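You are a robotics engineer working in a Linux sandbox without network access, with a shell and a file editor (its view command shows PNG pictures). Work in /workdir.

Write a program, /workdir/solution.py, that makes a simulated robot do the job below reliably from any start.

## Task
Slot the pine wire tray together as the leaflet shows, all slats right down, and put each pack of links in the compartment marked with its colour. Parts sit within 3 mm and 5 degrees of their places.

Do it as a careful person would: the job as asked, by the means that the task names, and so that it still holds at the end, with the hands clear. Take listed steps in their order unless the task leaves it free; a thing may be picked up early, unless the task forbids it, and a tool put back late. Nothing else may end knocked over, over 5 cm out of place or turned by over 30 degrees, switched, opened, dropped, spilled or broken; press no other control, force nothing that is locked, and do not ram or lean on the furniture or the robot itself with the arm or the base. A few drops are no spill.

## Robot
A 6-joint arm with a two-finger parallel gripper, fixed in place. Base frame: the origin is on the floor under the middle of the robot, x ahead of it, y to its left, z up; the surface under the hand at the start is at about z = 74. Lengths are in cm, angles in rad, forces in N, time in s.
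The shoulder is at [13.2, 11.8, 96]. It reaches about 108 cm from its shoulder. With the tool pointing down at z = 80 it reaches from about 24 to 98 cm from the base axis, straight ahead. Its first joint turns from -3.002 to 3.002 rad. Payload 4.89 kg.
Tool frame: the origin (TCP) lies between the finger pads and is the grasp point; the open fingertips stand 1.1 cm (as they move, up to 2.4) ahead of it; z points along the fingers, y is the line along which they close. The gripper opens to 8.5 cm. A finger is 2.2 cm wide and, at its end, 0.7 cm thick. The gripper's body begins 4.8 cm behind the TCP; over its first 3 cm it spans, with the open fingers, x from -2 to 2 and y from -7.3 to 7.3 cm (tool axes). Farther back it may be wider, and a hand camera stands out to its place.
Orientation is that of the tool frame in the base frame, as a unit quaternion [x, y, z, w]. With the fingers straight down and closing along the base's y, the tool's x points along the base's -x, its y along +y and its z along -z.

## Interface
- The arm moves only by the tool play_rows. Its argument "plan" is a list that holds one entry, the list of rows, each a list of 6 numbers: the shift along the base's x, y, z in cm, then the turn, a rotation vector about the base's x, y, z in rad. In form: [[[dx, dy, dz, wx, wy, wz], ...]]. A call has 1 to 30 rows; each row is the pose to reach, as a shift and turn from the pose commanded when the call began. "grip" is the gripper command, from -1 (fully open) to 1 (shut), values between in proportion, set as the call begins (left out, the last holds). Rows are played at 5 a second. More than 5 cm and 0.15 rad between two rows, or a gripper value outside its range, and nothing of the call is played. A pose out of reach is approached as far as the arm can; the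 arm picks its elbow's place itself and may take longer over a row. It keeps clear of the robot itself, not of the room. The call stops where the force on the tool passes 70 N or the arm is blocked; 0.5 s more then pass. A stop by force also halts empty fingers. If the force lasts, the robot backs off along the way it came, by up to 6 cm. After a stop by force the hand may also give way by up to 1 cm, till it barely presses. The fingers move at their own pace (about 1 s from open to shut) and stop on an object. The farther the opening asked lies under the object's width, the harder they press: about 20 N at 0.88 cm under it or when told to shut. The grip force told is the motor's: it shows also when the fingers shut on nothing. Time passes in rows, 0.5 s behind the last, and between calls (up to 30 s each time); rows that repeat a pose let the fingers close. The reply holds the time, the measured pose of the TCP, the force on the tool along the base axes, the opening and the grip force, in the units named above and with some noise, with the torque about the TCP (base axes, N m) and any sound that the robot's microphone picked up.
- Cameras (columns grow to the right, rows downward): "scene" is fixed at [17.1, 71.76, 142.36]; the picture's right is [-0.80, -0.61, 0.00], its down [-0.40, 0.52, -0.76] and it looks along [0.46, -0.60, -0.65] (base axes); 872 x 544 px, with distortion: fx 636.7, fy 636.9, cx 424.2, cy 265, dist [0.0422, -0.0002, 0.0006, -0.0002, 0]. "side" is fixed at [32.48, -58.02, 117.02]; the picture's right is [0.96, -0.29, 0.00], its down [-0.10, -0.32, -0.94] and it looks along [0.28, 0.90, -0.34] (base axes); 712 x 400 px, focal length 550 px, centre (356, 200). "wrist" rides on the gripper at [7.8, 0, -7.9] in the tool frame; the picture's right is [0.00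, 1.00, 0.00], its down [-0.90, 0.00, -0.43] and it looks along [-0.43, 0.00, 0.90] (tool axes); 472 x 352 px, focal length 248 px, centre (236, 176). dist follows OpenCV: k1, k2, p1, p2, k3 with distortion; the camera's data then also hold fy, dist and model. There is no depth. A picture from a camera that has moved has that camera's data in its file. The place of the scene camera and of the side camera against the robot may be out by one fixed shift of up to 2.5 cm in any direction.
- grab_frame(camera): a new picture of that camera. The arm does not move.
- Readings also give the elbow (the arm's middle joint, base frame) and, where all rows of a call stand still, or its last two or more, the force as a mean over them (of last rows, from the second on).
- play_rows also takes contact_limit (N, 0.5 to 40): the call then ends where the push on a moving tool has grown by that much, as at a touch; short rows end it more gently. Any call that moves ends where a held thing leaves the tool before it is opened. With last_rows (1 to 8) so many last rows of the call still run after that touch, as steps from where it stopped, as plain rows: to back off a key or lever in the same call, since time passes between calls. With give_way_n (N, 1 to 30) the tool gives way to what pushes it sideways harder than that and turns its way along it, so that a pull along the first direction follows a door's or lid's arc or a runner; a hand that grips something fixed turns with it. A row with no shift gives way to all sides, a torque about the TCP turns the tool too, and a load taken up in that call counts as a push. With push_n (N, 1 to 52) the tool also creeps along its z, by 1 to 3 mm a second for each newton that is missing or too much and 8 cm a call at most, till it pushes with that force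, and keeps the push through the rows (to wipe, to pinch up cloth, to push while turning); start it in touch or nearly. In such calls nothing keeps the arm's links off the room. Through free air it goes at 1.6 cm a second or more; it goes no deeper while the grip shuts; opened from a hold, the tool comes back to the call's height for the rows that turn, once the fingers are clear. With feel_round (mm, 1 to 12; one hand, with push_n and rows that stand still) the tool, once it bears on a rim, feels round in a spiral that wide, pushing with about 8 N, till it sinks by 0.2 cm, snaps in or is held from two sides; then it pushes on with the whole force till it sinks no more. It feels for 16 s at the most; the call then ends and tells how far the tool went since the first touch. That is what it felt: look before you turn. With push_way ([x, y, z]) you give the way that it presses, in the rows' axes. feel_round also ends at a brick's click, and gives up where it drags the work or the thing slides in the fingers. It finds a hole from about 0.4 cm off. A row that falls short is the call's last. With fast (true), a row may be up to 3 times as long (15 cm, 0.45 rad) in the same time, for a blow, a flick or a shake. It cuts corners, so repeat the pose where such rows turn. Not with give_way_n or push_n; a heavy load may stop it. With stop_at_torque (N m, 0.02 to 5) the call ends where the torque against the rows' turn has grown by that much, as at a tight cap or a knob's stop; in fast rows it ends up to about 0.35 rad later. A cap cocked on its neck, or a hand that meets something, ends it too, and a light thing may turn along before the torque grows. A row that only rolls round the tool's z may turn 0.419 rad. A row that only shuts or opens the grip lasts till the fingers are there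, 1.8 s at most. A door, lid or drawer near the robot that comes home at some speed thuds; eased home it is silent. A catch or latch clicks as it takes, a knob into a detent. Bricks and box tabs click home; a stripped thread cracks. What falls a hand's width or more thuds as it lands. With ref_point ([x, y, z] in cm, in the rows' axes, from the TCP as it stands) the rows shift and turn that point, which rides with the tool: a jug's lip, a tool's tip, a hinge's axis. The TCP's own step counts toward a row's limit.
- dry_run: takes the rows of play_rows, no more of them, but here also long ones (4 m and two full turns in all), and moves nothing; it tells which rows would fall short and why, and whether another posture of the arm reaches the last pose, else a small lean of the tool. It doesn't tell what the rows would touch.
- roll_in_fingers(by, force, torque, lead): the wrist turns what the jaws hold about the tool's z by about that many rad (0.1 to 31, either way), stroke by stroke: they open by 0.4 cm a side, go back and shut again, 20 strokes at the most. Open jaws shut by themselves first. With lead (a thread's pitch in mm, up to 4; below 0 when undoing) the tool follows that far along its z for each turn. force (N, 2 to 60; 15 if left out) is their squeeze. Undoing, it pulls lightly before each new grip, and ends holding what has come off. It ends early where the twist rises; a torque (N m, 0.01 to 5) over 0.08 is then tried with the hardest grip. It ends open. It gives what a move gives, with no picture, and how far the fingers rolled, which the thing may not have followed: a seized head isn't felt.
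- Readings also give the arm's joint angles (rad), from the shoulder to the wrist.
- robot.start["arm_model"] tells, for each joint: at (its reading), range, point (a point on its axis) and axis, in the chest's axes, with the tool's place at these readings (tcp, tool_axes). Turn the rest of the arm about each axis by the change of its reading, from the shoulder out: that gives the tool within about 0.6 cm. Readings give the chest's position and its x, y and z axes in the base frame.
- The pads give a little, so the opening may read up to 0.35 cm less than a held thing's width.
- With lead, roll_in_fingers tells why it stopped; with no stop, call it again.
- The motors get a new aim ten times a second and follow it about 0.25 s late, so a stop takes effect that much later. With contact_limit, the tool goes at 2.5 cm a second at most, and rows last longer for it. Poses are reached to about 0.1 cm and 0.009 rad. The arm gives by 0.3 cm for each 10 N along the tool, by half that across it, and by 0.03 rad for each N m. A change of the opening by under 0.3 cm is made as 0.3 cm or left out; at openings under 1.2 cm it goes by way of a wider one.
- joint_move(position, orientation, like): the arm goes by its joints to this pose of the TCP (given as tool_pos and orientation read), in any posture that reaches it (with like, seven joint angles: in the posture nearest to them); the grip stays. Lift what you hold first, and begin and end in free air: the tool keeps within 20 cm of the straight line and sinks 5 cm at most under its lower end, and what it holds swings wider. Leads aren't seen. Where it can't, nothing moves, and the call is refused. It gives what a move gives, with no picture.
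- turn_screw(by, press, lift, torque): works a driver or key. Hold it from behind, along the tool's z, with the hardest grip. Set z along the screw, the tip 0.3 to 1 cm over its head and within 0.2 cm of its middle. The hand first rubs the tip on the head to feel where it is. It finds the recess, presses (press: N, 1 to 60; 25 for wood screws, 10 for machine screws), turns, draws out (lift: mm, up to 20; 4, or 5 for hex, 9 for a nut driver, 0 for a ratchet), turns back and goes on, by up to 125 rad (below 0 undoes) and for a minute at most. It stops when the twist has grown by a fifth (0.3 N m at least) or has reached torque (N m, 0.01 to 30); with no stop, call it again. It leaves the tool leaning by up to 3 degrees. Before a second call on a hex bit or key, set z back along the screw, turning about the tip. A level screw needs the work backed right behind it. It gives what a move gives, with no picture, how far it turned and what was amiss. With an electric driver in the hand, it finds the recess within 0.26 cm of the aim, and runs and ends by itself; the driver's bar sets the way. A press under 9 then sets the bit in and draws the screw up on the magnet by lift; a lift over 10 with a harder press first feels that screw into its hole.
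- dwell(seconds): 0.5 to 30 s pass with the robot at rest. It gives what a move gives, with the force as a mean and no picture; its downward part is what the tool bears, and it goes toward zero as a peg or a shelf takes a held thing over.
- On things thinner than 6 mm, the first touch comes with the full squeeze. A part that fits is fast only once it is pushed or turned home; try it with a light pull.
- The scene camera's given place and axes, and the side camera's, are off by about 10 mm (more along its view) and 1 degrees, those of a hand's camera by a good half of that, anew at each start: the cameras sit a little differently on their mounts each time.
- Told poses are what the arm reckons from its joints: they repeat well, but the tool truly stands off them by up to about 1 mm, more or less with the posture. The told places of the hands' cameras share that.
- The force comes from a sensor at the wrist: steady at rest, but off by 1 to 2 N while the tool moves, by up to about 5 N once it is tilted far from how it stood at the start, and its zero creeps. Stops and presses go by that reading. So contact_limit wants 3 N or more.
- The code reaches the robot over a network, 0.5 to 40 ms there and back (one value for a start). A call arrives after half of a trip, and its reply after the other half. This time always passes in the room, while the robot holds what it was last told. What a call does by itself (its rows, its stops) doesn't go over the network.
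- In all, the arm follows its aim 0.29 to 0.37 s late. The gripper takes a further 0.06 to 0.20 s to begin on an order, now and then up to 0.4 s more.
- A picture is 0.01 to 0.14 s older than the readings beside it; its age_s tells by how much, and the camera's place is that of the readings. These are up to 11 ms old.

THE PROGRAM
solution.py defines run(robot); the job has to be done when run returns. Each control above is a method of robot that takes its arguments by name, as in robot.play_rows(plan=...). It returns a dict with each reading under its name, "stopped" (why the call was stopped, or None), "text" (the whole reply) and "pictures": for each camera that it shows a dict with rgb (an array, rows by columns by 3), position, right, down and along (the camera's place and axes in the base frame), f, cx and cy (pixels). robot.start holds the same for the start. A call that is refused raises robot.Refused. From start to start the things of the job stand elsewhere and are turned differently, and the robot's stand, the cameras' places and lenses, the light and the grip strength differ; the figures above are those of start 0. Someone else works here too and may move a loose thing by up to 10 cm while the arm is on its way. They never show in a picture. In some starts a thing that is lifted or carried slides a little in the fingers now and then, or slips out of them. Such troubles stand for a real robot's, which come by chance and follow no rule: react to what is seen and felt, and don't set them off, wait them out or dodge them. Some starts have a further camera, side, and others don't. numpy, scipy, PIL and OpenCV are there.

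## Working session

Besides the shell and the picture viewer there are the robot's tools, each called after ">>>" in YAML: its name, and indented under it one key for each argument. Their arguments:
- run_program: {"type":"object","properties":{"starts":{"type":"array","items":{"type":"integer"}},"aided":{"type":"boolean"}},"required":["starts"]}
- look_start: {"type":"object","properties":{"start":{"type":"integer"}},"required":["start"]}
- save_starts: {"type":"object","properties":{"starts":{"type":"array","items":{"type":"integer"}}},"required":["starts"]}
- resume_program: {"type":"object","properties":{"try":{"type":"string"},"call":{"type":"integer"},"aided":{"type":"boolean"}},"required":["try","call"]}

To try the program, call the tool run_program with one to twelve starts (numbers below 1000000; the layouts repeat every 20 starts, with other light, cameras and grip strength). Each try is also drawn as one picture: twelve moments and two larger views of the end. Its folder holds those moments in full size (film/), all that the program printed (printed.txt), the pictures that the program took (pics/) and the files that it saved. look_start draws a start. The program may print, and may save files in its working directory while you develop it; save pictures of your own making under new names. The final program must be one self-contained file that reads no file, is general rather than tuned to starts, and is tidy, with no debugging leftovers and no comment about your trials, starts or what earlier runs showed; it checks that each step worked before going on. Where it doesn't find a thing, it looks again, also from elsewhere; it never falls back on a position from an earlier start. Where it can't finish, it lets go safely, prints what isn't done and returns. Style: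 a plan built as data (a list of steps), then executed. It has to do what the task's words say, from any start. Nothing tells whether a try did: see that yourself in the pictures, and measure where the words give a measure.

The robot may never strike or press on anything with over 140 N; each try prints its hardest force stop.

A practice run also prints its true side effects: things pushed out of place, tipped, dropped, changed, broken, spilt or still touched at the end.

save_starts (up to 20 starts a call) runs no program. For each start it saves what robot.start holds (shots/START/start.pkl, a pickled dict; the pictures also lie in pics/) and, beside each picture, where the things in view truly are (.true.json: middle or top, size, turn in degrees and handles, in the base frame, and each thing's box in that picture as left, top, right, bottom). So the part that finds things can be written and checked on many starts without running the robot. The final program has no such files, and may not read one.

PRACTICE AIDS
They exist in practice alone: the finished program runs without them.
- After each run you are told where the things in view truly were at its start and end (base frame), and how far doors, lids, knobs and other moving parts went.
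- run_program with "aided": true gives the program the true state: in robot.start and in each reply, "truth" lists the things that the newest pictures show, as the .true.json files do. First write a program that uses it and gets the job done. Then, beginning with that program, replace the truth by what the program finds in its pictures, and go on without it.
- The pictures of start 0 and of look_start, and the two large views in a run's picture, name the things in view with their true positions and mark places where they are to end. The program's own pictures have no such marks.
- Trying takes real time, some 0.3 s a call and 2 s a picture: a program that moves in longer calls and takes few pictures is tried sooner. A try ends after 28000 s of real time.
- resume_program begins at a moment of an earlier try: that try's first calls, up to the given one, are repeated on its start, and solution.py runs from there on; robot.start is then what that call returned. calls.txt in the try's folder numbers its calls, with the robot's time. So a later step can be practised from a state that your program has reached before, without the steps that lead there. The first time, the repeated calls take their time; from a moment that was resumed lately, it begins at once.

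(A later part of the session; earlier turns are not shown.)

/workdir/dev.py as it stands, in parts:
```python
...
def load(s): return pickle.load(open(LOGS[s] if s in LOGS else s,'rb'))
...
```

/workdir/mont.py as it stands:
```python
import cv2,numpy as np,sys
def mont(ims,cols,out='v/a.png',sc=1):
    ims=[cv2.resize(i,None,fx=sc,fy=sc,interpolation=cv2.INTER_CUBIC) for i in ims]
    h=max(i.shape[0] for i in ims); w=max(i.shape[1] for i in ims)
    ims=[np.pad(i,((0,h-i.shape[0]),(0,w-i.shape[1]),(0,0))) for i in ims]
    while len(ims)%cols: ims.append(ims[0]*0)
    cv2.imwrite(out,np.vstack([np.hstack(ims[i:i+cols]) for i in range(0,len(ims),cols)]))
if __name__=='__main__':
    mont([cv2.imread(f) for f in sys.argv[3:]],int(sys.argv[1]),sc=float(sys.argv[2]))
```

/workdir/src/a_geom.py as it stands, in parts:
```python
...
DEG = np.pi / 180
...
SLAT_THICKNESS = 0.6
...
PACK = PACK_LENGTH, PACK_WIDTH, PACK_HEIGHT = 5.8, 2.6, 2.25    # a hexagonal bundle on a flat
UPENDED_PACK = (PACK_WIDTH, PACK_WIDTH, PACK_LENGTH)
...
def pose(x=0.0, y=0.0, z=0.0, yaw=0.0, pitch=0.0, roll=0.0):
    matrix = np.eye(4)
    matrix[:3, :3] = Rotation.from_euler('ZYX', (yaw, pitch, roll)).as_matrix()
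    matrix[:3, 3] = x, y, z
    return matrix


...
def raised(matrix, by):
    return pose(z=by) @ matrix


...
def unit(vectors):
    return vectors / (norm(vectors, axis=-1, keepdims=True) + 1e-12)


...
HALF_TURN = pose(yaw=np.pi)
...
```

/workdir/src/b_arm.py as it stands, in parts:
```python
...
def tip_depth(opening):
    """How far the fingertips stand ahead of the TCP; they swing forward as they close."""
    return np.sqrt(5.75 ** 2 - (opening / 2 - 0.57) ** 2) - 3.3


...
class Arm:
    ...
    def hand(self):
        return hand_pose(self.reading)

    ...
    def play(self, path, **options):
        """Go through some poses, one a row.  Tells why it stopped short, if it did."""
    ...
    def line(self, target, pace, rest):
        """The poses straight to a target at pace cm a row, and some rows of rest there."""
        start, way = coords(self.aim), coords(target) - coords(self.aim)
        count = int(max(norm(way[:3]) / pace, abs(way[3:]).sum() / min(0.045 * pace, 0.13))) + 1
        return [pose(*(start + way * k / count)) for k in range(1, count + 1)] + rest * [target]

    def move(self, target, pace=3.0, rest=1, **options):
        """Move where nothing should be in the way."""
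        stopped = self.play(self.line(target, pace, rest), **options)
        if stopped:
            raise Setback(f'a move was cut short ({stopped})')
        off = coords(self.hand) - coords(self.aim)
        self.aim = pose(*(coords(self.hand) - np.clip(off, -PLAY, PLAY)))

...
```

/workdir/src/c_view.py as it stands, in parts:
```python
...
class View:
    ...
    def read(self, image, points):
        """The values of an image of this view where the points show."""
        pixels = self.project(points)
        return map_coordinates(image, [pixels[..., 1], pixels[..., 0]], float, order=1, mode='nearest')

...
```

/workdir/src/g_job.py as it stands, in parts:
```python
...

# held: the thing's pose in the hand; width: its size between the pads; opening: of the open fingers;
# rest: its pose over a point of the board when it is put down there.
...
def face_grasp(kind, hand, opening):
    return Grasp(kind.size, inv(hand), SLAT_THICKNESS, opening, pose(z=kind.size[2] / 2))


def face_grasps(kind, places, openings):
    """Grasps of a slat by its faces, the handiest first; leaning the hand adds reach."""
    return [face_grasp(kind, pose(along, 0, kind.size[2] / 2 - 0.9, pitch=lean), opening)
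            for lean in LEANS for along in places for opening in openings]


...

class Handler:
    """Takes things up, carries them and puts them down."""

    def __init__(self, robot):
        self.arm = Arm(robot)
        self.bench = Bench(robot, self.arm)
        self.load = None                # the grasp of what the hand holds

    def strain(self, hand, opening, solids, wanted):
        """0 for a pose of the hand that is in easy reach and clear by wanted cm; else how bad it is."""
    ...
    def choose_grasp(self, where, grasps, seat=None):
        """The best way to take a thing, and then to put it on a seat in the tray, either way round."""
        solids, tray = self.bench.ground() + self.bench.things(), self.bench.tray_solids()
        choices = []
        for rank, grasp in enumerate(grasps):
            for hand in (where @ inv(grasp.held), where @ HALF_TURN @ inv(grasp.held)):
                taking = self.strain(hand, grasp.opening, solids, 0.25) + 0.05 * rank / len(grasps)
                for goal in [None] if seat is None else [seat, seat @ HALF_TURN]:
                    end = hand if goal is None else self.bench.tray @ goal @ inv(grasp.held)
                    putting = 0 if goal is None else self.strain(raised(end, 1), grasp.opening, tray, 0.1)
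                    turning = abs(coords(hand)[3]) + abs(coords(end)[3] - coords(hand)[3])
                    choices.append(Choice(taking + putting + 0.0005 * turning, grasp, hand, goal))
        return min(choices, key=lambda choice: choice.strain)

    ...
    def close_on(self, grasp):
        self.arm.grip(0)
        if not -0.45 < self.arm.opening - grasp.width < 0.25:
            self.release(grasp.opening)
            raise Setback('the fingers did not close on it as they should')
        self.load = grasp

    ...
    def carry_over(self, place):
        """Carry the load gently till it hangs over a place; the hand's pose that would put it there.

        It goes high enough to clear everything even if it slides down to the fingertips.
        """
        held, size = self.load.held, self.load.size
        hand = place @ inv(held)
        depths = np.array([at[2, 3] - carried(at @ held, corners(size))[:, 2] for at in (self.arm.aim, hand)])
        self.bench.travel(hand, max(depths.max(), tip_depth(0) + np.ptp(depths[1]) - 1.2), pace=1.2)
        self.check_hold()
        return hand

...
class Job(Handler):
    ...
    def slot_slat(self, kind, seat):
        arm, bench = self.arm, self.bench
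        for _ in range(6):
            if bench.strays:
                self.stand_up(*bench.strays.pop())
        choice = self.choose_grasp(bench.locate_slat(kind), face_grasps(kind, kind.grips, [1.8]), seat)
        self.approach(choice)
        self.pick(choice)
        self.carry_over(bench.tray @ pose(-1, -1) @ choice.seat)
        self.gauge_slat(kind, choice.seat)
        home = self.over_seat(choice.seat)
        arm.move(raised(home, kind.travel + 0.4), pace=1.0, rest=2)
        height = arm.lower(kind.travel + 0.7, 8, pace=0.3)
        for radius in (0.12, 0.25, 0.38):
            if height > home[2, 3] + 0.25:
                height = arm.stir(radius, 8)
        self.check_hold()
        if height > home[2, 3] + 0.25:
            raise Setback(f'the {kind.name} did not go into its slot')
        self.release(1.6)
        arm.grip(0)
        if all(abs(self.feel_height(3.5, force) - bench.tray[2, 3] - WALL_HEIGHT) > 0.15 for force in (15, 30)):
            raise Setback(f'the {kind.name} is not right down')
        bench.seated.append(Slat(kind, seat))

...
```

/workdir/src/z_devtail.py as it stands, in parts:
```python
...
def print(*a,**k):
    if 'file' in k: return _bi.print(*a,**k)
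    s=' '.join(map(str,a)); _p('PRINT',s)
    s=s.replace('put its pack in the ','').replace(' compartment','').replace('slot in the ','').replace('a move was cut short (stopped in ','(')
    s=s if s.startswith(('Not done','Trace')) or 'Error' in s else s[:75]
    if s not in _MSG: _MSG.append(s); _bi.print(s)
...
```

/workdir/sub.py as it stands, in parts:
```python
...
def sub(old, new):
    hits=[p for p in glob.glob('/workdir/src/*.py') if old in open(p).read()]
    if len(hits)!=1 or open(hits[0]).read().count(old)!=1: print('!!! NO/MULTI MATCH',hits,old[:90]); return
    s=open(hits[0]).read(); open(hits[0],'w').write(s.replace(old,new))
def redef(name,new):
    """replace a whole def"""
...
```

```bash
cd /workdir && cat src/z_devtail.py exp3.py dev.py sub.py lg.sh an3.py mk_setup.py; ls runs
```

```text
# ======================= development logging only
import pickle as _pk, time as _time, traceback as _tb, sys as _sys
_LOG=[]; _S={'tag':'','last':None,'truth':None,'job':None}
def _p(*a):
    with open('out.txt','a') as f: print(*a,file=f)
def _f(x):
    if isinstance(x,np.ndarray) and x.shape==(4,4):
        c=coords(x); c[3:]/=DEG; return '<'+' '.join(f'{v:.2f}' for v in c[:3])+'|'+' '.join(f'{v:.1f}' for v in c[3:])+'>'
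    if isinstance(x,SlatKind): return x.name
    if isinstance(x,(float,np.floating)): return f'{x:.2f}'
    if isinstance(x,(tuple,list)): return '('+' '.join(map(_f,x))+')' if len(x)<9 else '(..)'
    if isinstance(x,dict): return '{'+' '.join(f'{k}:{_f(v)}' for k,v in x.items())+'}'
    if isinstance(x,(str,int,bool,np.bool_)) or x is None: return str(x)
    return '_'
class _Robot:
    def __init__(s,r): s.r=r; s.start=r.start; s.Refused=r.Refused; _S['last']=r.start; s.n=0
    def __getattr__(s,k): return getattr(s.r,k)
    def play_rows(s,**k):
        o=s.r.play_rows(**k); _S['last']=o; s.n+=1
        _p(f"      #{s.n} t={o['t']} {_f(hand_pose(o))} F{o['contact_force']} M{o['moment']} w{o['grip_width']}",{a[:4]:round(b,2) for a,b in k.items() if a not in ('plan','push_way')},('STOP '+o['stopped'][16:45] if o['stopped'] else ''),*[l for l in o['text'].split('\n') if 'sound' in l or 'hear' in l])
        return o
    def grab_frame(s,camera):
        o=s.r.grab_frame(camera=camera); s.n+=1
        _LOG.append(dict(o,tool=_S['last'],tag=_S['tag'],n=s.n)); _S['truth']=o.get('truth')
        t=''
        if o.get('truth'):
            H=hand_pose(_S['last']); c=[t for t in o['truth'] if 'slat' in t['name'] or 'pack' in t['name']]
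            if c:
                c=min(c,key=lambda t:norm(t['centre']-H[:3,3])); t=f"TRUTH {c['name']} {c['centre']} yaw {c['yaw']} tilt {c['tilt']} inhand {carried(inv(H),c['centre']).round(2)}"
        _p(f'      #{s.n} pic {len(_LOG)-1} {camera}',t)
        return {k:v for k,v in o.items() if k!='truth'}
def _wrap(fn,name,tag=False,args=True):
    def g(*a,**k):
        if tag: _S['tag']=name; _p('>>',name,*[_f(x) for x in a[1:]])
        try: r=fn(*a,**k)
        except Setback as e:
            if tag: _p('!!',name,e)
            raise
        if (r is not None or not tag) and not (name=='fit_edges' and _S['tag']=='survey' and r[1]<.7) and not (name=='fit_pack' and _S['tag'] in ('survey','find_stray')): _p('   =',name,*([_f(x) for x in a if isinstance(x,str)]),_f(r))
        if name=='survey': _p('   standing',[_f(s[1]) for s in a[0].standing],'\n   strays',[_f(s) for s in a[0].strays],'\n   packs',_f(a[0].packs))
        return r
    return g
for _n in ('spot_plate','calibrate','find_board','fit_edges','fit_pack','white_balance','read_dots'): globals()[_n]=_wrap(globals()[_n],_n)
for _c,_skip in ((Handler,('strain','check_hold','recover')),(Job,('pack_seat','scoop_hands')),(Bench,('missing','colour_at','tray_edges','woodwork','over_tray','rest_height','note_pack','measure_pack','ground','tray_solids','things','rise','travel','snap','look','look_round','note_slats','note_packs','look_at','wide_views','overview','track_tray'))):
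    for _n,_v in list(vars(_c).items()):
        if callable(_v) and _n[0]!='_' and _n not in _skip: setattr(_c,_n,_wrap(_v,_n,True))
_run=run
import builtins as _bi
_MSG=[]
def print(*a,**k):
    if 'file' in k: return _bi.print(*a,**k)
    s=' '.join(map(str,a)); _p('PRINT',s)
    s=s.replace('put its pack in the ','').replace(' compartment','').replace('slot in the ','').replace('a move was cut short (stopped in ','(')
    s=s if s.startswith(('Not done','Trace')) or 'Error' in s else s[:75]
    if s not in _MSG: _MSG.append(s); _bi.print(s)
def run(robot):
    t=_time.time()
    try: _run(_Robot(robot))
    except Exception: print(_tb.format_exc()[-1500:])
    finally:
        _pk.dump(_LOG,open('log.pkl','wb')); print('sim t',_S['last']['t'],'pics',len(_LOG),'real',round(_time.time()-t))

# injected drops
import os as _os
_rng=np.random.default_rng(int.from_bytes(_os.urandom(4),'little'))
_D={'armed':False,'seen':set()}
_co=carry_out
def carry_out(job,step):
    _D['job']=job
    kind='pack' if 'pack' in step.what else 'long' if 'long' in step.what else 'short' if 'short' in step.what else None
    _D['armed']=step.what not in _D['seen'] and _rng.random()<DROP.get(kind,0); _D['seen'].add(step.what)
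    return _co(job,step)
_tr=Bench.travel
def _travel(self,hand,hang=4.5,**how):
    if how.get('pace')==1.2 and _D['armed']:
        _D['armed']=False; arm=self.arm
        h=max(hand[2,3],self.rise(hang)); path=arm.line(arm.within_reach(at_height(hand,h)),1.2,5)
        k=int(_rng.uniform(*WHEN)*(len(path)-5))
        if k: arm.play(path[:k])
        arm.play(path[k:k+5],grip=grip_for(_D['job'].load.width+0.7)); arm.grip(0); _p('INJECTED DROP')
        raise Setback('DROP')
    return _tr(self,hand,hang,**how)
Bench.travel=_travel
_bp=build_plan
def build_plan(): return [s for s in _bp() if 'pack' in DROP or 'pack' not in s.what]
import glob,pickle,json,time,sys
for f in sorted(glob.glob('/workdir/src/[a-y]_*.py')): exec(compile(open(f).read(),f,'exec'))
from mont import mont
np.set_printoptions(precision=2,suppress=True,linewidth=170)
LOGS={s:f'runs/006_start{s}/log.pkl' for s in (6,7,9,10,11,14,15,19)}
def load(s): return pickle.load(open(LOGS[s] if s in LOGS else s,'rb'))
def wview(o,mount=np.eye(4),gains=1.):
    return View(o['pictures']['wrist'],mount,gains,hand_blockers(hand_pose(o['tool']),o['tool']['grip_width']))
def truth(o,name): return [t for t in o['truth'] if name in t['name']]
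def cd(T):
    c=coords(T); c[3:]/=DEG; return c

SEATS_=[(LONG,pose(x,0,5-2.9,90*DEG)) for x in (7.6,0,-7.6)]+[(SHORT,pose(0,y,2.5)) for y in (11.4,-11.4,3.8,-3.8)]
def gains_(v,P):
    pts=carried(P,[(x,y,-1.4) for x in (-11,-12,11,12) for y in np.arange(-14,14,.3)])
    c=np.median([v.read(v.rgb[...,k],pts) for k in range(3)],1)
    g=np.array([.96,1,1.04])/c
    return g/g[1]
def slat_solid(kind,T): return box(T,kind.size)
def draw_box(im,v,T,size,col):
    c=np.array(list(product(*[(-s/2,s/2) for s in size]))); p=v.project(carried(T,c))
    for i in range(8):
        for j in range(i):
            if (c[i]!=c[j]).sum()==1: cv2.line(im,tuple((p[i]*16).astype(int)),tuple((p[j]*16).astype(int)),col if c[i][2]+c[j][2]<=0 else (0,0,255),1,cv2.LINE_AA,4)
import glob,re
def sub(old, new):
    hits=[p for p in glob.glob('/workdir/src/*.py') if old in open(p).read()]
    if len(hits)!=1 or open(hits[0]).read().count(old)!=1: print('!!! NO/MULTI MATCH',hits,old[:90]); return
    s=open(hits[0]).read(); open(hits[0],'w').write(s.replace(old,new))
def redef(name,new):
    """replace a whole def"""
    for p in glob.glob('/workdir/src/[a-y]*.py'):
        s=open(p).read(); m=re.search(r'^( *)def '+name+r'\(.*?\n(?:(?:\1 +.*)?\n)*',s,re.M)
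        if m:
            body=m.group(0); tail=body[len(body.rstrip('\n')):]
            open(p,'w').write(s[:m.start()]+(new.strip('\n')+tail if new else '')+s[m.end():]); return
    print('!!! NO DEF',name)
#!/bin/bash
# lg.sh RUN PATTERN N [occurrence]
awk -v p="$2" -v k="${4:-1}" '$0~p{c++} c>=k{print}' runs/$1/out.txt | grep -v "'grip': -1.0\|fit_edges\|fit_pack\|>> choose\|>> approach\|>> pick\|>> find_stray\|= find_stray\|>> over_seat\|   packs\|   standing\|>> free_place\|carry_over\|>> locate_stray\|>> close_on\|^!! \|= set_down\|>> set_down" | awk '/ pic /{l=$0; next} l{print l; l=""} {print}' | sed 's/^ *//; s/M\[.*\] w/w/; s/the force on the tool.*//; s/notched slat //; s/wrist TRUTH//' | cut -c1-150 | head -$3
from dev import *
import re
# state of things after each drop
for d in sorted(glob.glob('runs/'+sys.argv[1]+'_start*')):
    L=load(d+'/log.pkl'); txt=open(d+'/out.txt').read()
    for m in re.finditer('INJECTED DROP|!! (?:slot_slat|stock_pack) .*held thing left',txt):
        k=int(re.search(r'pic (\d+)',txt[m.end():]).group(1))
        nm=re.findall(r'>> (?:take_pack|slot_slat) (\w+)',txt[:m.start()])[-1]
        H=re.findall(r't=[\d.]+ (<.*?>)',txt[:m.start()])[-1]
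        T={}
        for o in L[k:k+7]:
            for t in o['truth']:
                if nm in t['name'] and ('pack' in t['name'] or 'slat' in t['name']) or 'floor' in t['name']: T[t['name'][:6],tuple(t['centre'])]=t
        fl=[t for t in T.values() if 'floor' in t['name']][0]; F=np.array(fl['centre'])+(0,0,.7)
        print(d[5:],k,nm,H,[(list((t['centre']-F).round(1).tolist()),t['yaw'],t['tilt']) for t in T.values() if t is not fl and 'floor' not in t['name'] and ('pack' in t['name'] or t['tilt']>1 or t['centre'][2] not in (77.5,77.9,78.5,78.9) or abs(t['yaw']%90-45)<42)])
from t8 import *
import os
S=pickle.load(open('S.pkl','rb')) if os.path.exists('S.pkl') else {}
for d in sorted(glob.glob('runs/0*_start*')):
    run=d[5:]
    if run<'009' or run in S or not os.path.exists(d+'/log.pkl'): continue
    try: S[run]=setup(run)[1:]
    except Exception as e: print(run,e)
pickle.dump(S,open('S.pkl','wb'))
002_start17
003_start0
004_start0
005_start0
005_start1
005_start3
005_start4
006_start10
006_start11
006_start14
006_start15
006_start19
006_start6
006_start7
006_start9
007_start7
008_start7
009_start0
009_start8
010_start1
010_start10
010_start12
010_start13
010_start15
010_start16
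010_start17
010_start2
010_start3
010_start5
010_start6
010_start8
011_start0
011_start1
012_start1
012_start8
013_start10
013_start12
013_start13
013_start15
013_start17
013_start2
013_start3
013_start6
014_start1
014_start13
014_start2
014_start8
015_start7
016_start0
016_start13
016_start2
016_start8
```

```bash
cd /workdir && for n in 005 006 009 010 011 012 013 016; do python an3.py $n 2>&1 | cut -c1-260; done; grep -l "slipped out" runs/*/out.txt
```

```text
Traceback (most recent call last):
  File "/workdir/an3.py", line 5, in <module>
    L=load(d+'/log.pkl'); txt=open(d+'/out.txt').read()
                              ~~~~^^^^^^^^^^^^^^
FileNotFoundError: [Errno 2] No such file or directory: 'runs/005_start0/out.txt'
010_start10 15 long <72.83 34.92 87.25|-27.1 0.3 -0.1> [([-2.8, 18.6, 2.5], -7.0, 5), ([7.6, -0.1, 9.0], -90.0, 1), ([7.6, 0.0, 3.3], -90.0, 1), ([0.0, 0.0, 8.9], -90.0, 0)]
010_start12 27 long <79.37 50.01 87.33|0.5 0.0 0.0> []
010_start15 15 long <72.18 17.25 87.35|61.6 0.0 0.2> [([-0.5, 13.5, 0.4], 42.0, 89), ([7.6, -0.1, 9.0], 90.0, 0), ([7.6, -0.1, 3.3], 90.0, 0), ([0.0, 0.1, 9.0], -90.0, 0)]
010_start6 19 long <77.35 17.36 87.36|-58.2 -0.0 -0.3> [([2.2, 10.6, 2.9], -37.0, 0), ([7.6, -0.1, 9.0], -90.0, 0), ([4.2, 13.4, 0.3], -37.0, 96), ([-1.8, 24.6, 0.5], -3.0, 90)]
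013_start10 29 short <69.80 20.37 86.78|-0.1 -9.8 0.2> [([-2.2, -9.3, 5.3], 100.0, 90)]
013_start17 18 long <67.07 15.02 84.59|90.2 -0.3 -0.2> [([-0.9, -0.9, 2.9], 90.0, 0)]
013_start17 38 long <66.81 18.54 87.77|71.2 -0.1 -0.1> [([-1.2, 3.0, 2.9], -111.0, 0)]
013_start6 58 green <57.35 -1.05 81.03|90.2 -0.2 -0.1> [([-14.1, -12.0, -0.3], -90.0, 120)]
016_start0 15 long <69.19 31.22 89.90|42.3 -0.0 0.1> [([-2.6, 18.1, 0.3], 15.0, 99)]
016_start13 15 long <81.83 20.57 89.92|-66.0 0.1 -0.2> [([5.0, 9.9, 0.3], -52.0, 90)]
016_start2 15 long <84.18 30.67 89.78|-86.8 0.2 0.2> [([1.6, 2.0, 0.3], -74.0, 90)]
016_start8 15 long <91.65 28.80 89.88|69.4 -20.0 -0.1> [([2.7, 7.6, 2.9], 55.0, 0)]
```

```bash
cd /workdir && for r in $(grep -l "held thing left" runs/*/out.txt); do echo $r; grep -B3 -m2 "STOP.*held thing\|STOP.*left" $r | sed 's/M\[.*\] w/w/' | cut -c1-170; done 2>&1 | head -90
```

```text
runs/006_start10/out.txt
long above t=77.5 [-0.  -0.  13.9] [69.5, 50.0, 77.9] 0.0 0 [75.0, 80.8] F [-0.3, -0.3, -1.0] [0.05, -0.05, -0.01] w 8.53 0.0 []
long grip t=84.8 [-0.  -0.   1.9] [69.5, 50.0, 77.9] 0.0 0 [75.0, 80.8] F [-0.4, -0.2, -0.2] [0.02, -0.07, -0.01] w 0.6 40.5 []
long lift t=87.0 [-0.  -0.   1.9] [69.5, 50.0, 86.9] 0.0 0 [83.9, 89.8] F [-0.6, -0.5, -1.4] [0.08, -0.07, -0.01] w 0.6 40.9 []
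STOP stopped in row 15: the held thing left the tool; the commanded pose is now the measured one
runs/010_start10/out.txt
runs/010_start12/out.txt
runs/010_start15/out.txt
runs/010_start6/out.txt
runs/013_start10/out.txt
      #159 t=302.4 <67.47 -4.95 81.90|-0.1 -9.9 0.0> F[0.1, 0.6, -0.8] w0.6 {} 
>> carry_over <72.14 23.80 78.72|-0.3 0.0 0.0>
      #160 t=303.9 <67.48 -4.97 86.79|-0.1 -9.9 0.0> F[0.1, 0.7, -0.5] w0.6 {} 
      #161 t=309.0 <69.80 20.37 86.78|-0.1 -9.8 0.2> F[0.0, 0.0, 0.1] w0.0 {} STOP 2: the held thing left the to
runs/013_start17/out.txt
      #68 pic 17 wrist TRUTH long notched slat [67.0, 15.1, 85.9] yaw 90.0 tilt 0 inhand [ 0.01  0.02 -1.85]
   = fit_edges (<68.01 15.97 76.37|0.4 0.0 0.0> 0.88)
   = over_seat <67.02 14.96 80.51|90.4 0.0 0.0>
      #69 t=131.2 <67.07 15.02 84.59|90.2 -0.3 -0.2> F[0.4, -1.0, 2.5] w0.0 {'cont': 6} STOP : the held thing left the too
!! gauge_slat a move was cut short (stopped in row 3: the held thing left the tool; the commanded pose is now the measured one)
!! slot_slat a move was cut short (stopped in row 3: the held thing left the tool; the commanded pose is now the measured one)
      #70 t=132.1 <67.09 15.02 87.26|90.2 -0.3 -0.2> F[0.2, -0.4, -0.5] w0.0 {} STOP : the held thing left the too
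runs/013_start6/out.txt
      #317 t=595.9 <57.38 -1.07 78.04|90.2 -0.2 -0.1> F[-0.2, -0.4, -0.1] w3.64 {'cont': 4} 
>> close_on ((5.80 2.60 2.25) <0.00 0.00 -1.96|0.0 0.0 0.0> 2.60 3.60)
      #318 t=598.0 <57.38 -1.07 78.05|90.2 -0.2 -0.1> F[0.3, -0.7, 0.1] w2.56 {'grip': 1.0} 
      #319 t=599.6 <57.35 -1.05 81.03|90.2 -0.2 -0.1> F[-0.2, -0.3, -0.3] w0.0 {} STOP : the held thing left the too
```

```bash
cd /workdir && cat t12.py; python - <<'E'
from dev import *
L=load('runs/016_start0/log.pkl')
for t in L[22]['truth']:
    if 'slat' in t['name'] or 'floor' in t['name']: print(t)
print([ (i,o['tag']) for i,o in enumerate(L)][14:40])
E
```

```text
from dev import *
S=pickle.load(open('S.pkl','rb'))
ims=[]
for run,ks in (('010_start10',range(23,29)),('010_start12',range(27,33)),('010_start15',range(24,30)),('010_start6',range(23,29))):
    L=load(f'runs/{run}/log.pkl'); mount,plate,g=S[run]
    vs=[wview(L[k],mount,g) for k in ks]
    T={tuple(t['centre']):t for k in ks for t in truth(L[k],'slat')}
    board=plate@pose(-3.5,0,-1.4)
    solids=[box(raised(plate,-.7),PLATE)]+[box(board@pose(x,y,.8),HOLDER) for x,y in list(product((-8,8),(20,24.5,29)))+list(product((-3.8,3.8),(-18,-22,-26,-30)))]
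    n=0
    for t in T.values():
        kind=LONG if 'long' in t['name'] else SHORT
        if t['tilt']==0 and not (run=='010_start12' and kind==LONG and t['centre'][1]>40): solids.append(box(pose(*t['centre'],(t['yaw']+(90 if kind==SHORT else 0))*DEG),kind.size))
        else: print('true',t['centre'],t['yaw'],t['tilt']); n+=1
    for _ in range(n+1):
        t0=time.time()
        ev=[stray_pine(v,plate,[d for d in DOTS if d!=(-3.8,0)],solids) for v in vs]; t1=time.time()
        s=SlatSearch(LONG,vs,ev,solids+[box(raised(board,-10),(33,70,20)),box(raised(board,-11),(300,300,20))]); w=s.best_in(raised(board,5),(37,76,12))
        print('   ',None if w is None else cd(w),round(s.score,1),round(t1-t0,1),round(time.time()-t1,1))
        if w is not None: solids.append(box(w,LONG.size))
{'name': 'long notched slat', 'centre': [65.4, 39.1, 76.7], 'size': [25.4, 0.6, 5.8], 'yaw': 15.0, 'tilt': 99, 'foot_top_z': [75.2, 78.2]}
{'name': 'long notched slat', 'centre': [64.5, 45.5, 77.9], 'size': [25.4, 0.6, 5.8], 'yaw': 0.0, 'tilt': 0, 'foot_top_z': [75.0, 80.8]}
{'name': 'long notched slat', 'centre': [64.5, 50.0, 77.9], 'size': [25.4, 0.6, 5.8], 'yaw': 0.0, 'tilt': 0, 'foot_top_z': [75.0, 80.8]}
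{'name': 'short notched slat', 'centre': [64.5, 3.0, 77.5], 'size': [0.6, 17.8, 5.0], 'yaw': -90.0, 'tilt': 0, 'foot_top_z': [75.0, 80.0]}
{'name': 'short notched slat', 'centre': [64.5, -1.0, 77.5], 'size': [0.6, 17.8, 5.0], 'yaw': -90.0, 'tilt': 0, 'foot_top_z': [75.0, 80.0]}
{'name': 'short notched slat', 'centre': [64.5, -5.0, 77.5], 'size': [0.6, 17.8, 5.0], 'yaw': -90.0, 'tilt': 0, 'foot_top_z': [75.0, 80.0]}
{'name': 'short notched slat', 'centre': [64.5, -9.0, 77.5], 'size': [0.6, 17.8, 5.0], 'yaw': -90.0, 'tilt': 0, 'foot_top_z': [75.0, 80.0]}
{'name': 'grooved pine floor', 'centre': [68.0, 21.0, 75.7], 'size': [26.6, 18.4, 1.4], 'yaw': -90.0, 'tilt': 0, 'foot_top_z': [75.0, 76.4]}
[(14, 'locate_slat'), (15, 'survey'), (16, 'survey'), (17, 'survey'), (18, 'survey'), (19, 'survey'), (20, 'survey'), (21, 'survey'), (22, 'locate_stray'), (23, 'locate_stray'), (24, 'locate_stray'), (25, 'locate_stray'), (26, 'locate_stray'), (27, 'survey'), (28, 'survey'), (29, 'survey'), (30, 'survey'), (31, 'survey'), (32, 'survey'), (33, 'survey'), (34, 'locate_stray'), (35, 'locate_stray'), (36, 'locate_stray'), (37, 'locate_stray'), (38, 'locate_stray'), (39, 'survey')]
```

```bash
cd /workdir && cp -r src src_v2 && python - <<'E'
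from sub import *
redef('lower','''
    def touch(self, target, force, pace=0.25):
        """Go towards a target, at most till the hand pushes with a force; how far short it ends."""
        back = unit((self.aim - target)[:3, 3])
        stopped = self.play(self.line(target, pace, 2), contact_limit=force)
        short = (self.hand - target)[:3, 3] @ back
        if stopped:
            self.aim = pose(*(short * back)) @ target
        return short

    def lower(self, by, force, pace=0.25):
        """Go straight down by touch; the height that the hand gets to."""
        self.touch(raised(self.aim, -by), force, pace)
        return self.hand[2, 3]
''')
redef('pick','''
    def pick(self, choice):
        """Go in over a thing as far as there is room, close the fingers on it and lift it a little."""
        arm, grasp = self.arm, choice.grasp
        swing = tip_depth(grasp.width) - tip_depth(grasp.opening)
        arm.move(choice.hand @ pose(z=0.7), pace=1.0, contact_limit=6)
        short = arm.touch(choice.hand @ pose(z=-swing), 4) - swing
        if swing > 0.15:
            arm.move(arm.aim @ pose(z=swing))
            short += swing
        self.close_on(grasp._replace(held=raised(grasp.held, -short)))
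        arm.move(raised(arm.aim, 3), pace=1.0)
''')
redef('face_grasps','''
def slotting_grasps(kind):
    """Grasps of a standing slat by its faces, the handiest first; leaning the hand adds reach."""
    return [face_grasp(kind, pose(along, 0, kind.size[2] / 2 - 0.9, pitch=lean), 1.8)
            for lean in LEANS for along in kind.grips]


def slat_places(kind):
    """Places all along a slat, from the middle outward."""
    return np.array([0, -1, 1, -2, 2, -3, 3, -4, 4]) / 4 * (kind.size[0] / 2 - 1.3)


def leaning_grasps(kind):
    """Grasps of a slat that stands or leans, by its faces; closing squares it with the hand."""
    return [face_grasp(kind, pose(along, 0, (kind.size[2] - depth) / 2, roll=twist) @ pose(z=tip_depth(0) - depth / 2), opening)
            for depth, twists in ((3.3, [0]), (1.6, TWISTS)) for twist in twists
            for opening in (3.0, 1.8) for along in slat_places(kind)]
''')
E
grep -n "def line" -A6 src/b_arm.py | head -3
```

```text
106:    def line(self, target, pace, rest):
107-        """The poses straight to a target at pace cm a row, and some rows of rest there."""
108-        start, way = coords(self.aim), coords(target) - coords(self.aim)
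```

```bash
cd /workdir && python - <<'E'
from sub import *
import re
p='src/g_job.py'; s=open(p).read()
a=s.index("# held: the thing's pose"); b=s.index("class Handler:")
s=s[:a]+'''# hand: its pose on the thing as that lies; held: the thing's pose in the hand once it is shut;
# width: the thing's size between the pads; opening: that of the open fingers; rest: the thing's pose
# over a point of the board when it is put down there; risk: counts as strain.
Grasp = namedtuple('Grasp', 'size hand held width opening rest risk', defaults=[0])
# A grasp as chosen for a thing: how awkward it is, the hand's pose, and the seat as it is then turned.
Choice = namedtuple('Choice', 'strain grasp hand seat')
LEANS = np.array([0, -5, 5, -10, 10, -15, 15, -20, 20]) * DEG
TWISTS = np.array([0, -10, 10, -20, 20, -30, 30]) * DEG
EASY, TIGHT = 0.15, 0.6                 # the most strain of a good grasp, and of one still worth trying
GRIP_DEPTH = 3.35                       # how far the fingertips reach down a slat's faces
JUT = 2.0                               # how far a flat slat is laid out over the board's edge


def face_grasp(kind, along, opening, depth=GRIP_DEPTH, lean=0.0, twist=0.0):
    """A grasp of a slat by its faces.  Closing the fingers turns the slat by twist."""
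    pinch = pose(along, 0, kind.size[2] / 2 - 0.9)
    hand = pose(z=GRIP_DEPTH - depth, pitch=lean)
    return Grasp(kind.size, pinch @ pose(roll=twist) @ hand, inv(pinch @ hand), SLAT_THICKNESS, opening,
                 pose(z=kind.size[2] / 2), 0.4 * abs(twist))


def edge_grasp(kind, along, gap, depth, roll, twist):
    """A grasp by its long edges of a slat that lies on one of its faces."""
    width = kind.size[2] * np.cos(twist) + SLAT_THICKNESS * abs(np.sin(twist))
    hand = pose(along, roll=roll + twist) @ pose(z=tip_depth(width) - depth - kind.size[2] / 2 * abs(np.sin(twist)))
    return Grasp(kind.size, hand, inv(hand), width, width + gap, pose(z=SLAT_THICKNESS / 2, roll=-roll),
                 0.2 - 0.4 * depth + 0.4 * abs(twist))


def slotting_grasps(kind):
    """Grasps of a standing slat, the handiest first; leaning the hand adds reach."""
    return [face_grasp(kind, along, 1.8, lean=lean) for lean in LEANS for along in kind.grips]


def stray_grasps(kind):
    """Grasps of a slat that stands, leans or lies, all along it."""
    places = sorted(np.linspace(-1, 1, 9) * (kind.size[0] / 2 - 1.3), key=abs)
    return ([face_grasp(kind, along, opening, depth, twist=twist)
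             for twist, depth, opening, along in product(TWISTS, (GRIP_DEPTH, 1.8), (3.0, 2.0), places)]
            + [edge_grasp(kind, along, gap, depth, roll * DEG, twist)
               for twist, depth, gap, along, roll in product(TWISTS[:5], (0.25, 0), (1.4, 0.7), places, (-90, 90))])


def pack_grasp(hand, width, opening):
    return Grasp(PACK, hand, inv(hand), width, opening, pose(z=PACK_HEIGHT / 2))


def pack_side_grasps():
    return [pack_grasp(pose(along, pitch=lean) @ pose(z=2.05), PACK_WIDTH, opening)
            for lean in LEANS[:7] for along in (0, -0.8, 0.8) for opening in (3.6, 3.1)]


def pack_end_grasps():
    return [pack_grasp(pose(z=tip_depth(PACK_LENGTH) + tips, yaw=90 * DEG), PACK_LENGTH, opening)
            for tips in (-0.6, 0.1, 0.5) for opening in (7.0, 6.4)]


def pack_sweeps():
    """Ways to get one finger behind a pack's shoulder, so that closing draws the pack away from there."""
    return [pack_grasp(pose(along, 0.75 + 0.58 * depth, PACK_HEIGHT / 2 - depth, roll=roll * DEG)
                       @ pose(0, -opening / 2, tip_depth(opening)), 2.0, opening)
            for opening in (6.5, 4.1) for depth in (0.7, 0.4, 0.15) for roll in (0, 12) for along in (0, -2, 2)]


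def upended_grasps():
    """Grasps of a pack that stands on end; it is put down leaning, so that it lies down."""
    return [pack_grasp(pose(z=PACK_LENGTH / 2 + tip_depth(PACK_WIDTH) - depth, yaw=yaw), 2.5, opening)
            ._replace(size=UPENDED_PACK, rest=pose(z=PACK_LENGTH / 2, pitch=40 * DEG) @ pose(yaw=-yaw))
            for depth in (1.5, 0.6) for opening in (4.4, 3.6) for yaw in np.arange(0, 180, 30) * DEG]


'''+s[b:]
open(p,'w').write(s)
sub("for hand in (where @ inv(grasp.held), where @ HALF_TURN @ inv(grasp.held)):","for hand in (where @ grasp.hand, where @ HALF_TURN @ grasp.hand):")
sub("0.25) + 0.05 * rank / len(grasps)","0.25) + grasp.risk + 0.05 * rank / len(grasps)")
redef('pick','''
    def pick(self, choice, deeper=0.0):
        """Go in over a thing as far as there is room, close the fingers on it and lift it a little."""
        arm, grasp = self.arm, choice.grasp
        swing = tip_depth(grasp.width) - tip_depth(grasp.opening)
        arm.move(choice.hand @ pose(z=0.7), pace=1.0, contact_limit=6)
        depth = swing + deeper - arm.touch(choice.hand @ pose(z=-swing - deeper), 4)
        if swing > 0.15:
            arm.move(arm.aim @ pose(z=swing))
            depth -= swing
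        self.close_on(grasp._replace(held=raised(grasp.held, depth)))
        arm.move(raised(arm.aim, 3), pace=1.0)
''')
sub("face_grasps(kind, kind.grips, [1.8])","slotting_grasps(kind)")
sub("- 1.2), pace=1.2)","- 1.2), pace=0.8)")
E
sed -i "s/how.get('pace')==1.2/how.get('pace')==0.8/; s/hand,h)),1.2,5)/hand,h)),0.8,5)/" exp3.py
```

```text
(no output)
```

```bash
cd /workdir && grep -n "standing\|strays\|= free_place\|find_board\|>> scoop\|= lay_over\|PRINT\|   packs" runs/016_start13/out.txt | cut -c1-330 | head -24
```

```text
55:   = find_board <74.40 16.01 74.96|-0.0 0.0 0.0>
65:   standing ['<74.47 45.01 77.86|0.0 0.0 0.0>', '<74.46 40.51 77.86|0.0 0.0 0.0>', '<74.46 36.01 77.86|0.0 0.0 0.0>', '<74.50 -2.00 77.46|-0.0 0.0 0.0>', '<74.48 -6.00 77.46|-0.0 0.0 0.0>', '<74.50 -14.00 77.46|-0.1 0.0 0.0>', '<74.49 -10.00 77.46|0.0 0.0 0.0>'] 
66:   strays [] 
67:   packs {red:<62.47 13.50 76.08|0.5 0.0 0.0> yellow:<62.51 8.54 76.08|-1.4 0.0 0.0> green:<55.55 4.03 75.08|-69.1 0.0 0.0> blue:<64.64 30.80 76.08|-89.4 0.0 0.0> black:<62.54 18.52 76.08|0.8 0.0 0.0> white:<62.49 23.54 76.08|0.4 0.0 0.0>}
93:PRINT slot in the far long slat: DROP
120:   standing ['<74.48 40.52 77.86|0.1 0.0 0.0>', '<74.48 45.02 77.86|0.0 0.0 0.0>', '<74.49 -1.98 77.46|-0.0 0.0 0.0>', '<74.49 -5.98 77.46|-0.0 0.0 0.0>', '<74.49 -9.98 77.46|0.0 0.0 0.0>', '<74.49 -13.99 77.46|0.1 0.0 0.0>'] 
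121:   strays ['(long slat <83.09 25.98 76.76|-52.8 -0.8 -87.7>)'] 
122:   packs {red:<62.48 13.54 76.08|0.6 0.0 0.0> yellow:<62.49 8.51 76.08|0.1 0.0 0.0> green:<55.57 4.01 75.08|-68.7 0.0 0.0> blue:<64.65 30.79 76.08|-86.8 0.0 0.0> black:<62.52 18.55 76.08|0.8 0.0 0.0> white:<62.50 23.53 76.08|0.5 0.0 0.0>}
165:   = lay_over_edge (<57.90 -11.99 74.96|90.0 0.0 0.0> <58.80 -11.99 75.26|90.0 0.0 -90.0>)
181:>> scoop long slat <57.90 -11.99 74.96|90.0 0.0 0.0>
191:   = free_place <74.40 -11.99 77.86|-0.0 0.0 0.0>
230:   standing ['<74.46 45.00 77.86|0.1 0.0 0.0>', '<74.45 40.51 77.86|0.1 0.0 0.0>', '<74.49 -5.99 77.46|0.0 0.0 0.0>', '<74.49 -9.99 77.46|0.0 0.0 0.0>', '<74.49 -1.99 77.46|-0.0 0.0 0.0>', '<74.49 -14.19 77.46|0.0 0.0 0.0>'] 
231:   strays ['(long slat <74.29 -12.66 77.74|0.0 -0.3 28.3>)'] 
232:   packs {red:<62.47 13.53 76.08|0.7 0.0 0.0> yellow:<62.49 8.52 76.08|0.2 0.0 0.0> green:<55.56 4.02 75.08|-68.8 0.0 0.0> blue:<64.65 30.76 76.08|-87.6 0.0 0.0> black:<62.52 18.51 76.08|1.0 0.0 0.0> white:<62.47 23.49 76.08|0.9 0.0 0.0>}
254:PRINT slot in the far long slat: there is no room for the fingers
281:   standing ['<74.49 45.01 77.86|0.1 0.0 0.0>', '<74.48 40.51 77.86|0.1 0.0 0.0>', '<74.50 -6.00 77.46|-0.0 0.0 0.0>', '<74.50 -1.99 77.46|-0.0 0.0 0.0>', '<74.50 -9.99 77.46|0.0 0.0 0.0>'] 
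282:   strays ['(long slat <74.31 -12.82 77.69|0.6 -0.2 33.7>)'] 
283:   packs {red:<62.49 13.53 76.08|0.3 0.0 0.0> yellow:<62.48 8.53 76.08|0.2 0.0 0.0> green:<55.57 4.00 75.08|-70.0 0.0 0.0> blue:<64.67 30.77 76.08|-88.9 0.0 0.0> black:<62.56 18.55 76.08|0.9 0.0 0.0> white:<62.51 23.54 76.08|0.2 0.0 0.0>}
317:PRINT slot in the far long slat: the fingers did not close on it as they should
346:   standing ['<74.48 45.01 77.86|0.1 0.0 0.0>', '<74.47 40.51 77.86|0.1 0.0 0.0>', '<74.49 -6.00 77.46|0.0 0.0 0.0>', '<74.48 -1.99 77.46|-0.0 0.0 0.0>', '<74.49 -10.00 77.46|0.1 0.0 0.0>'] 
347:   strays ['(long slat <74.56 -12.86 77.58|0.6 -0.1 34.8>)'] 
348:   packs {red:<62.48 13.52 76.08|0.6 0.0 0.0> yellow:<62.48 8.51 76.08|-0.2 0.0 0.0> green:<55.55 4.00 75.08|-68.8 0.0 0.0> blue:<64.68 30.76 76.08|-87.3 0.0 0.0> black:<62.52 18.51 76.08|1.0 0.0 0.0> white:<62.50 23.52 76.08|0.2 0.0 0.0>}
382:PRINT slot in the far long slat: the fingers did not close on it as they should
410:   standing ['<74.47 45.01 77.86|0.1 0.0 0.0>', '<74.48 40.51 77.86|0.1 0.0 0.0>', '<74.50 -5.99 77.46|0.0 0.0 0.0>', '<74.51 -9.98 77.46|0.1 0.0 0.0>', '<74.49 -1.98 77.46|0.1 0.0 0.0>'] 
```

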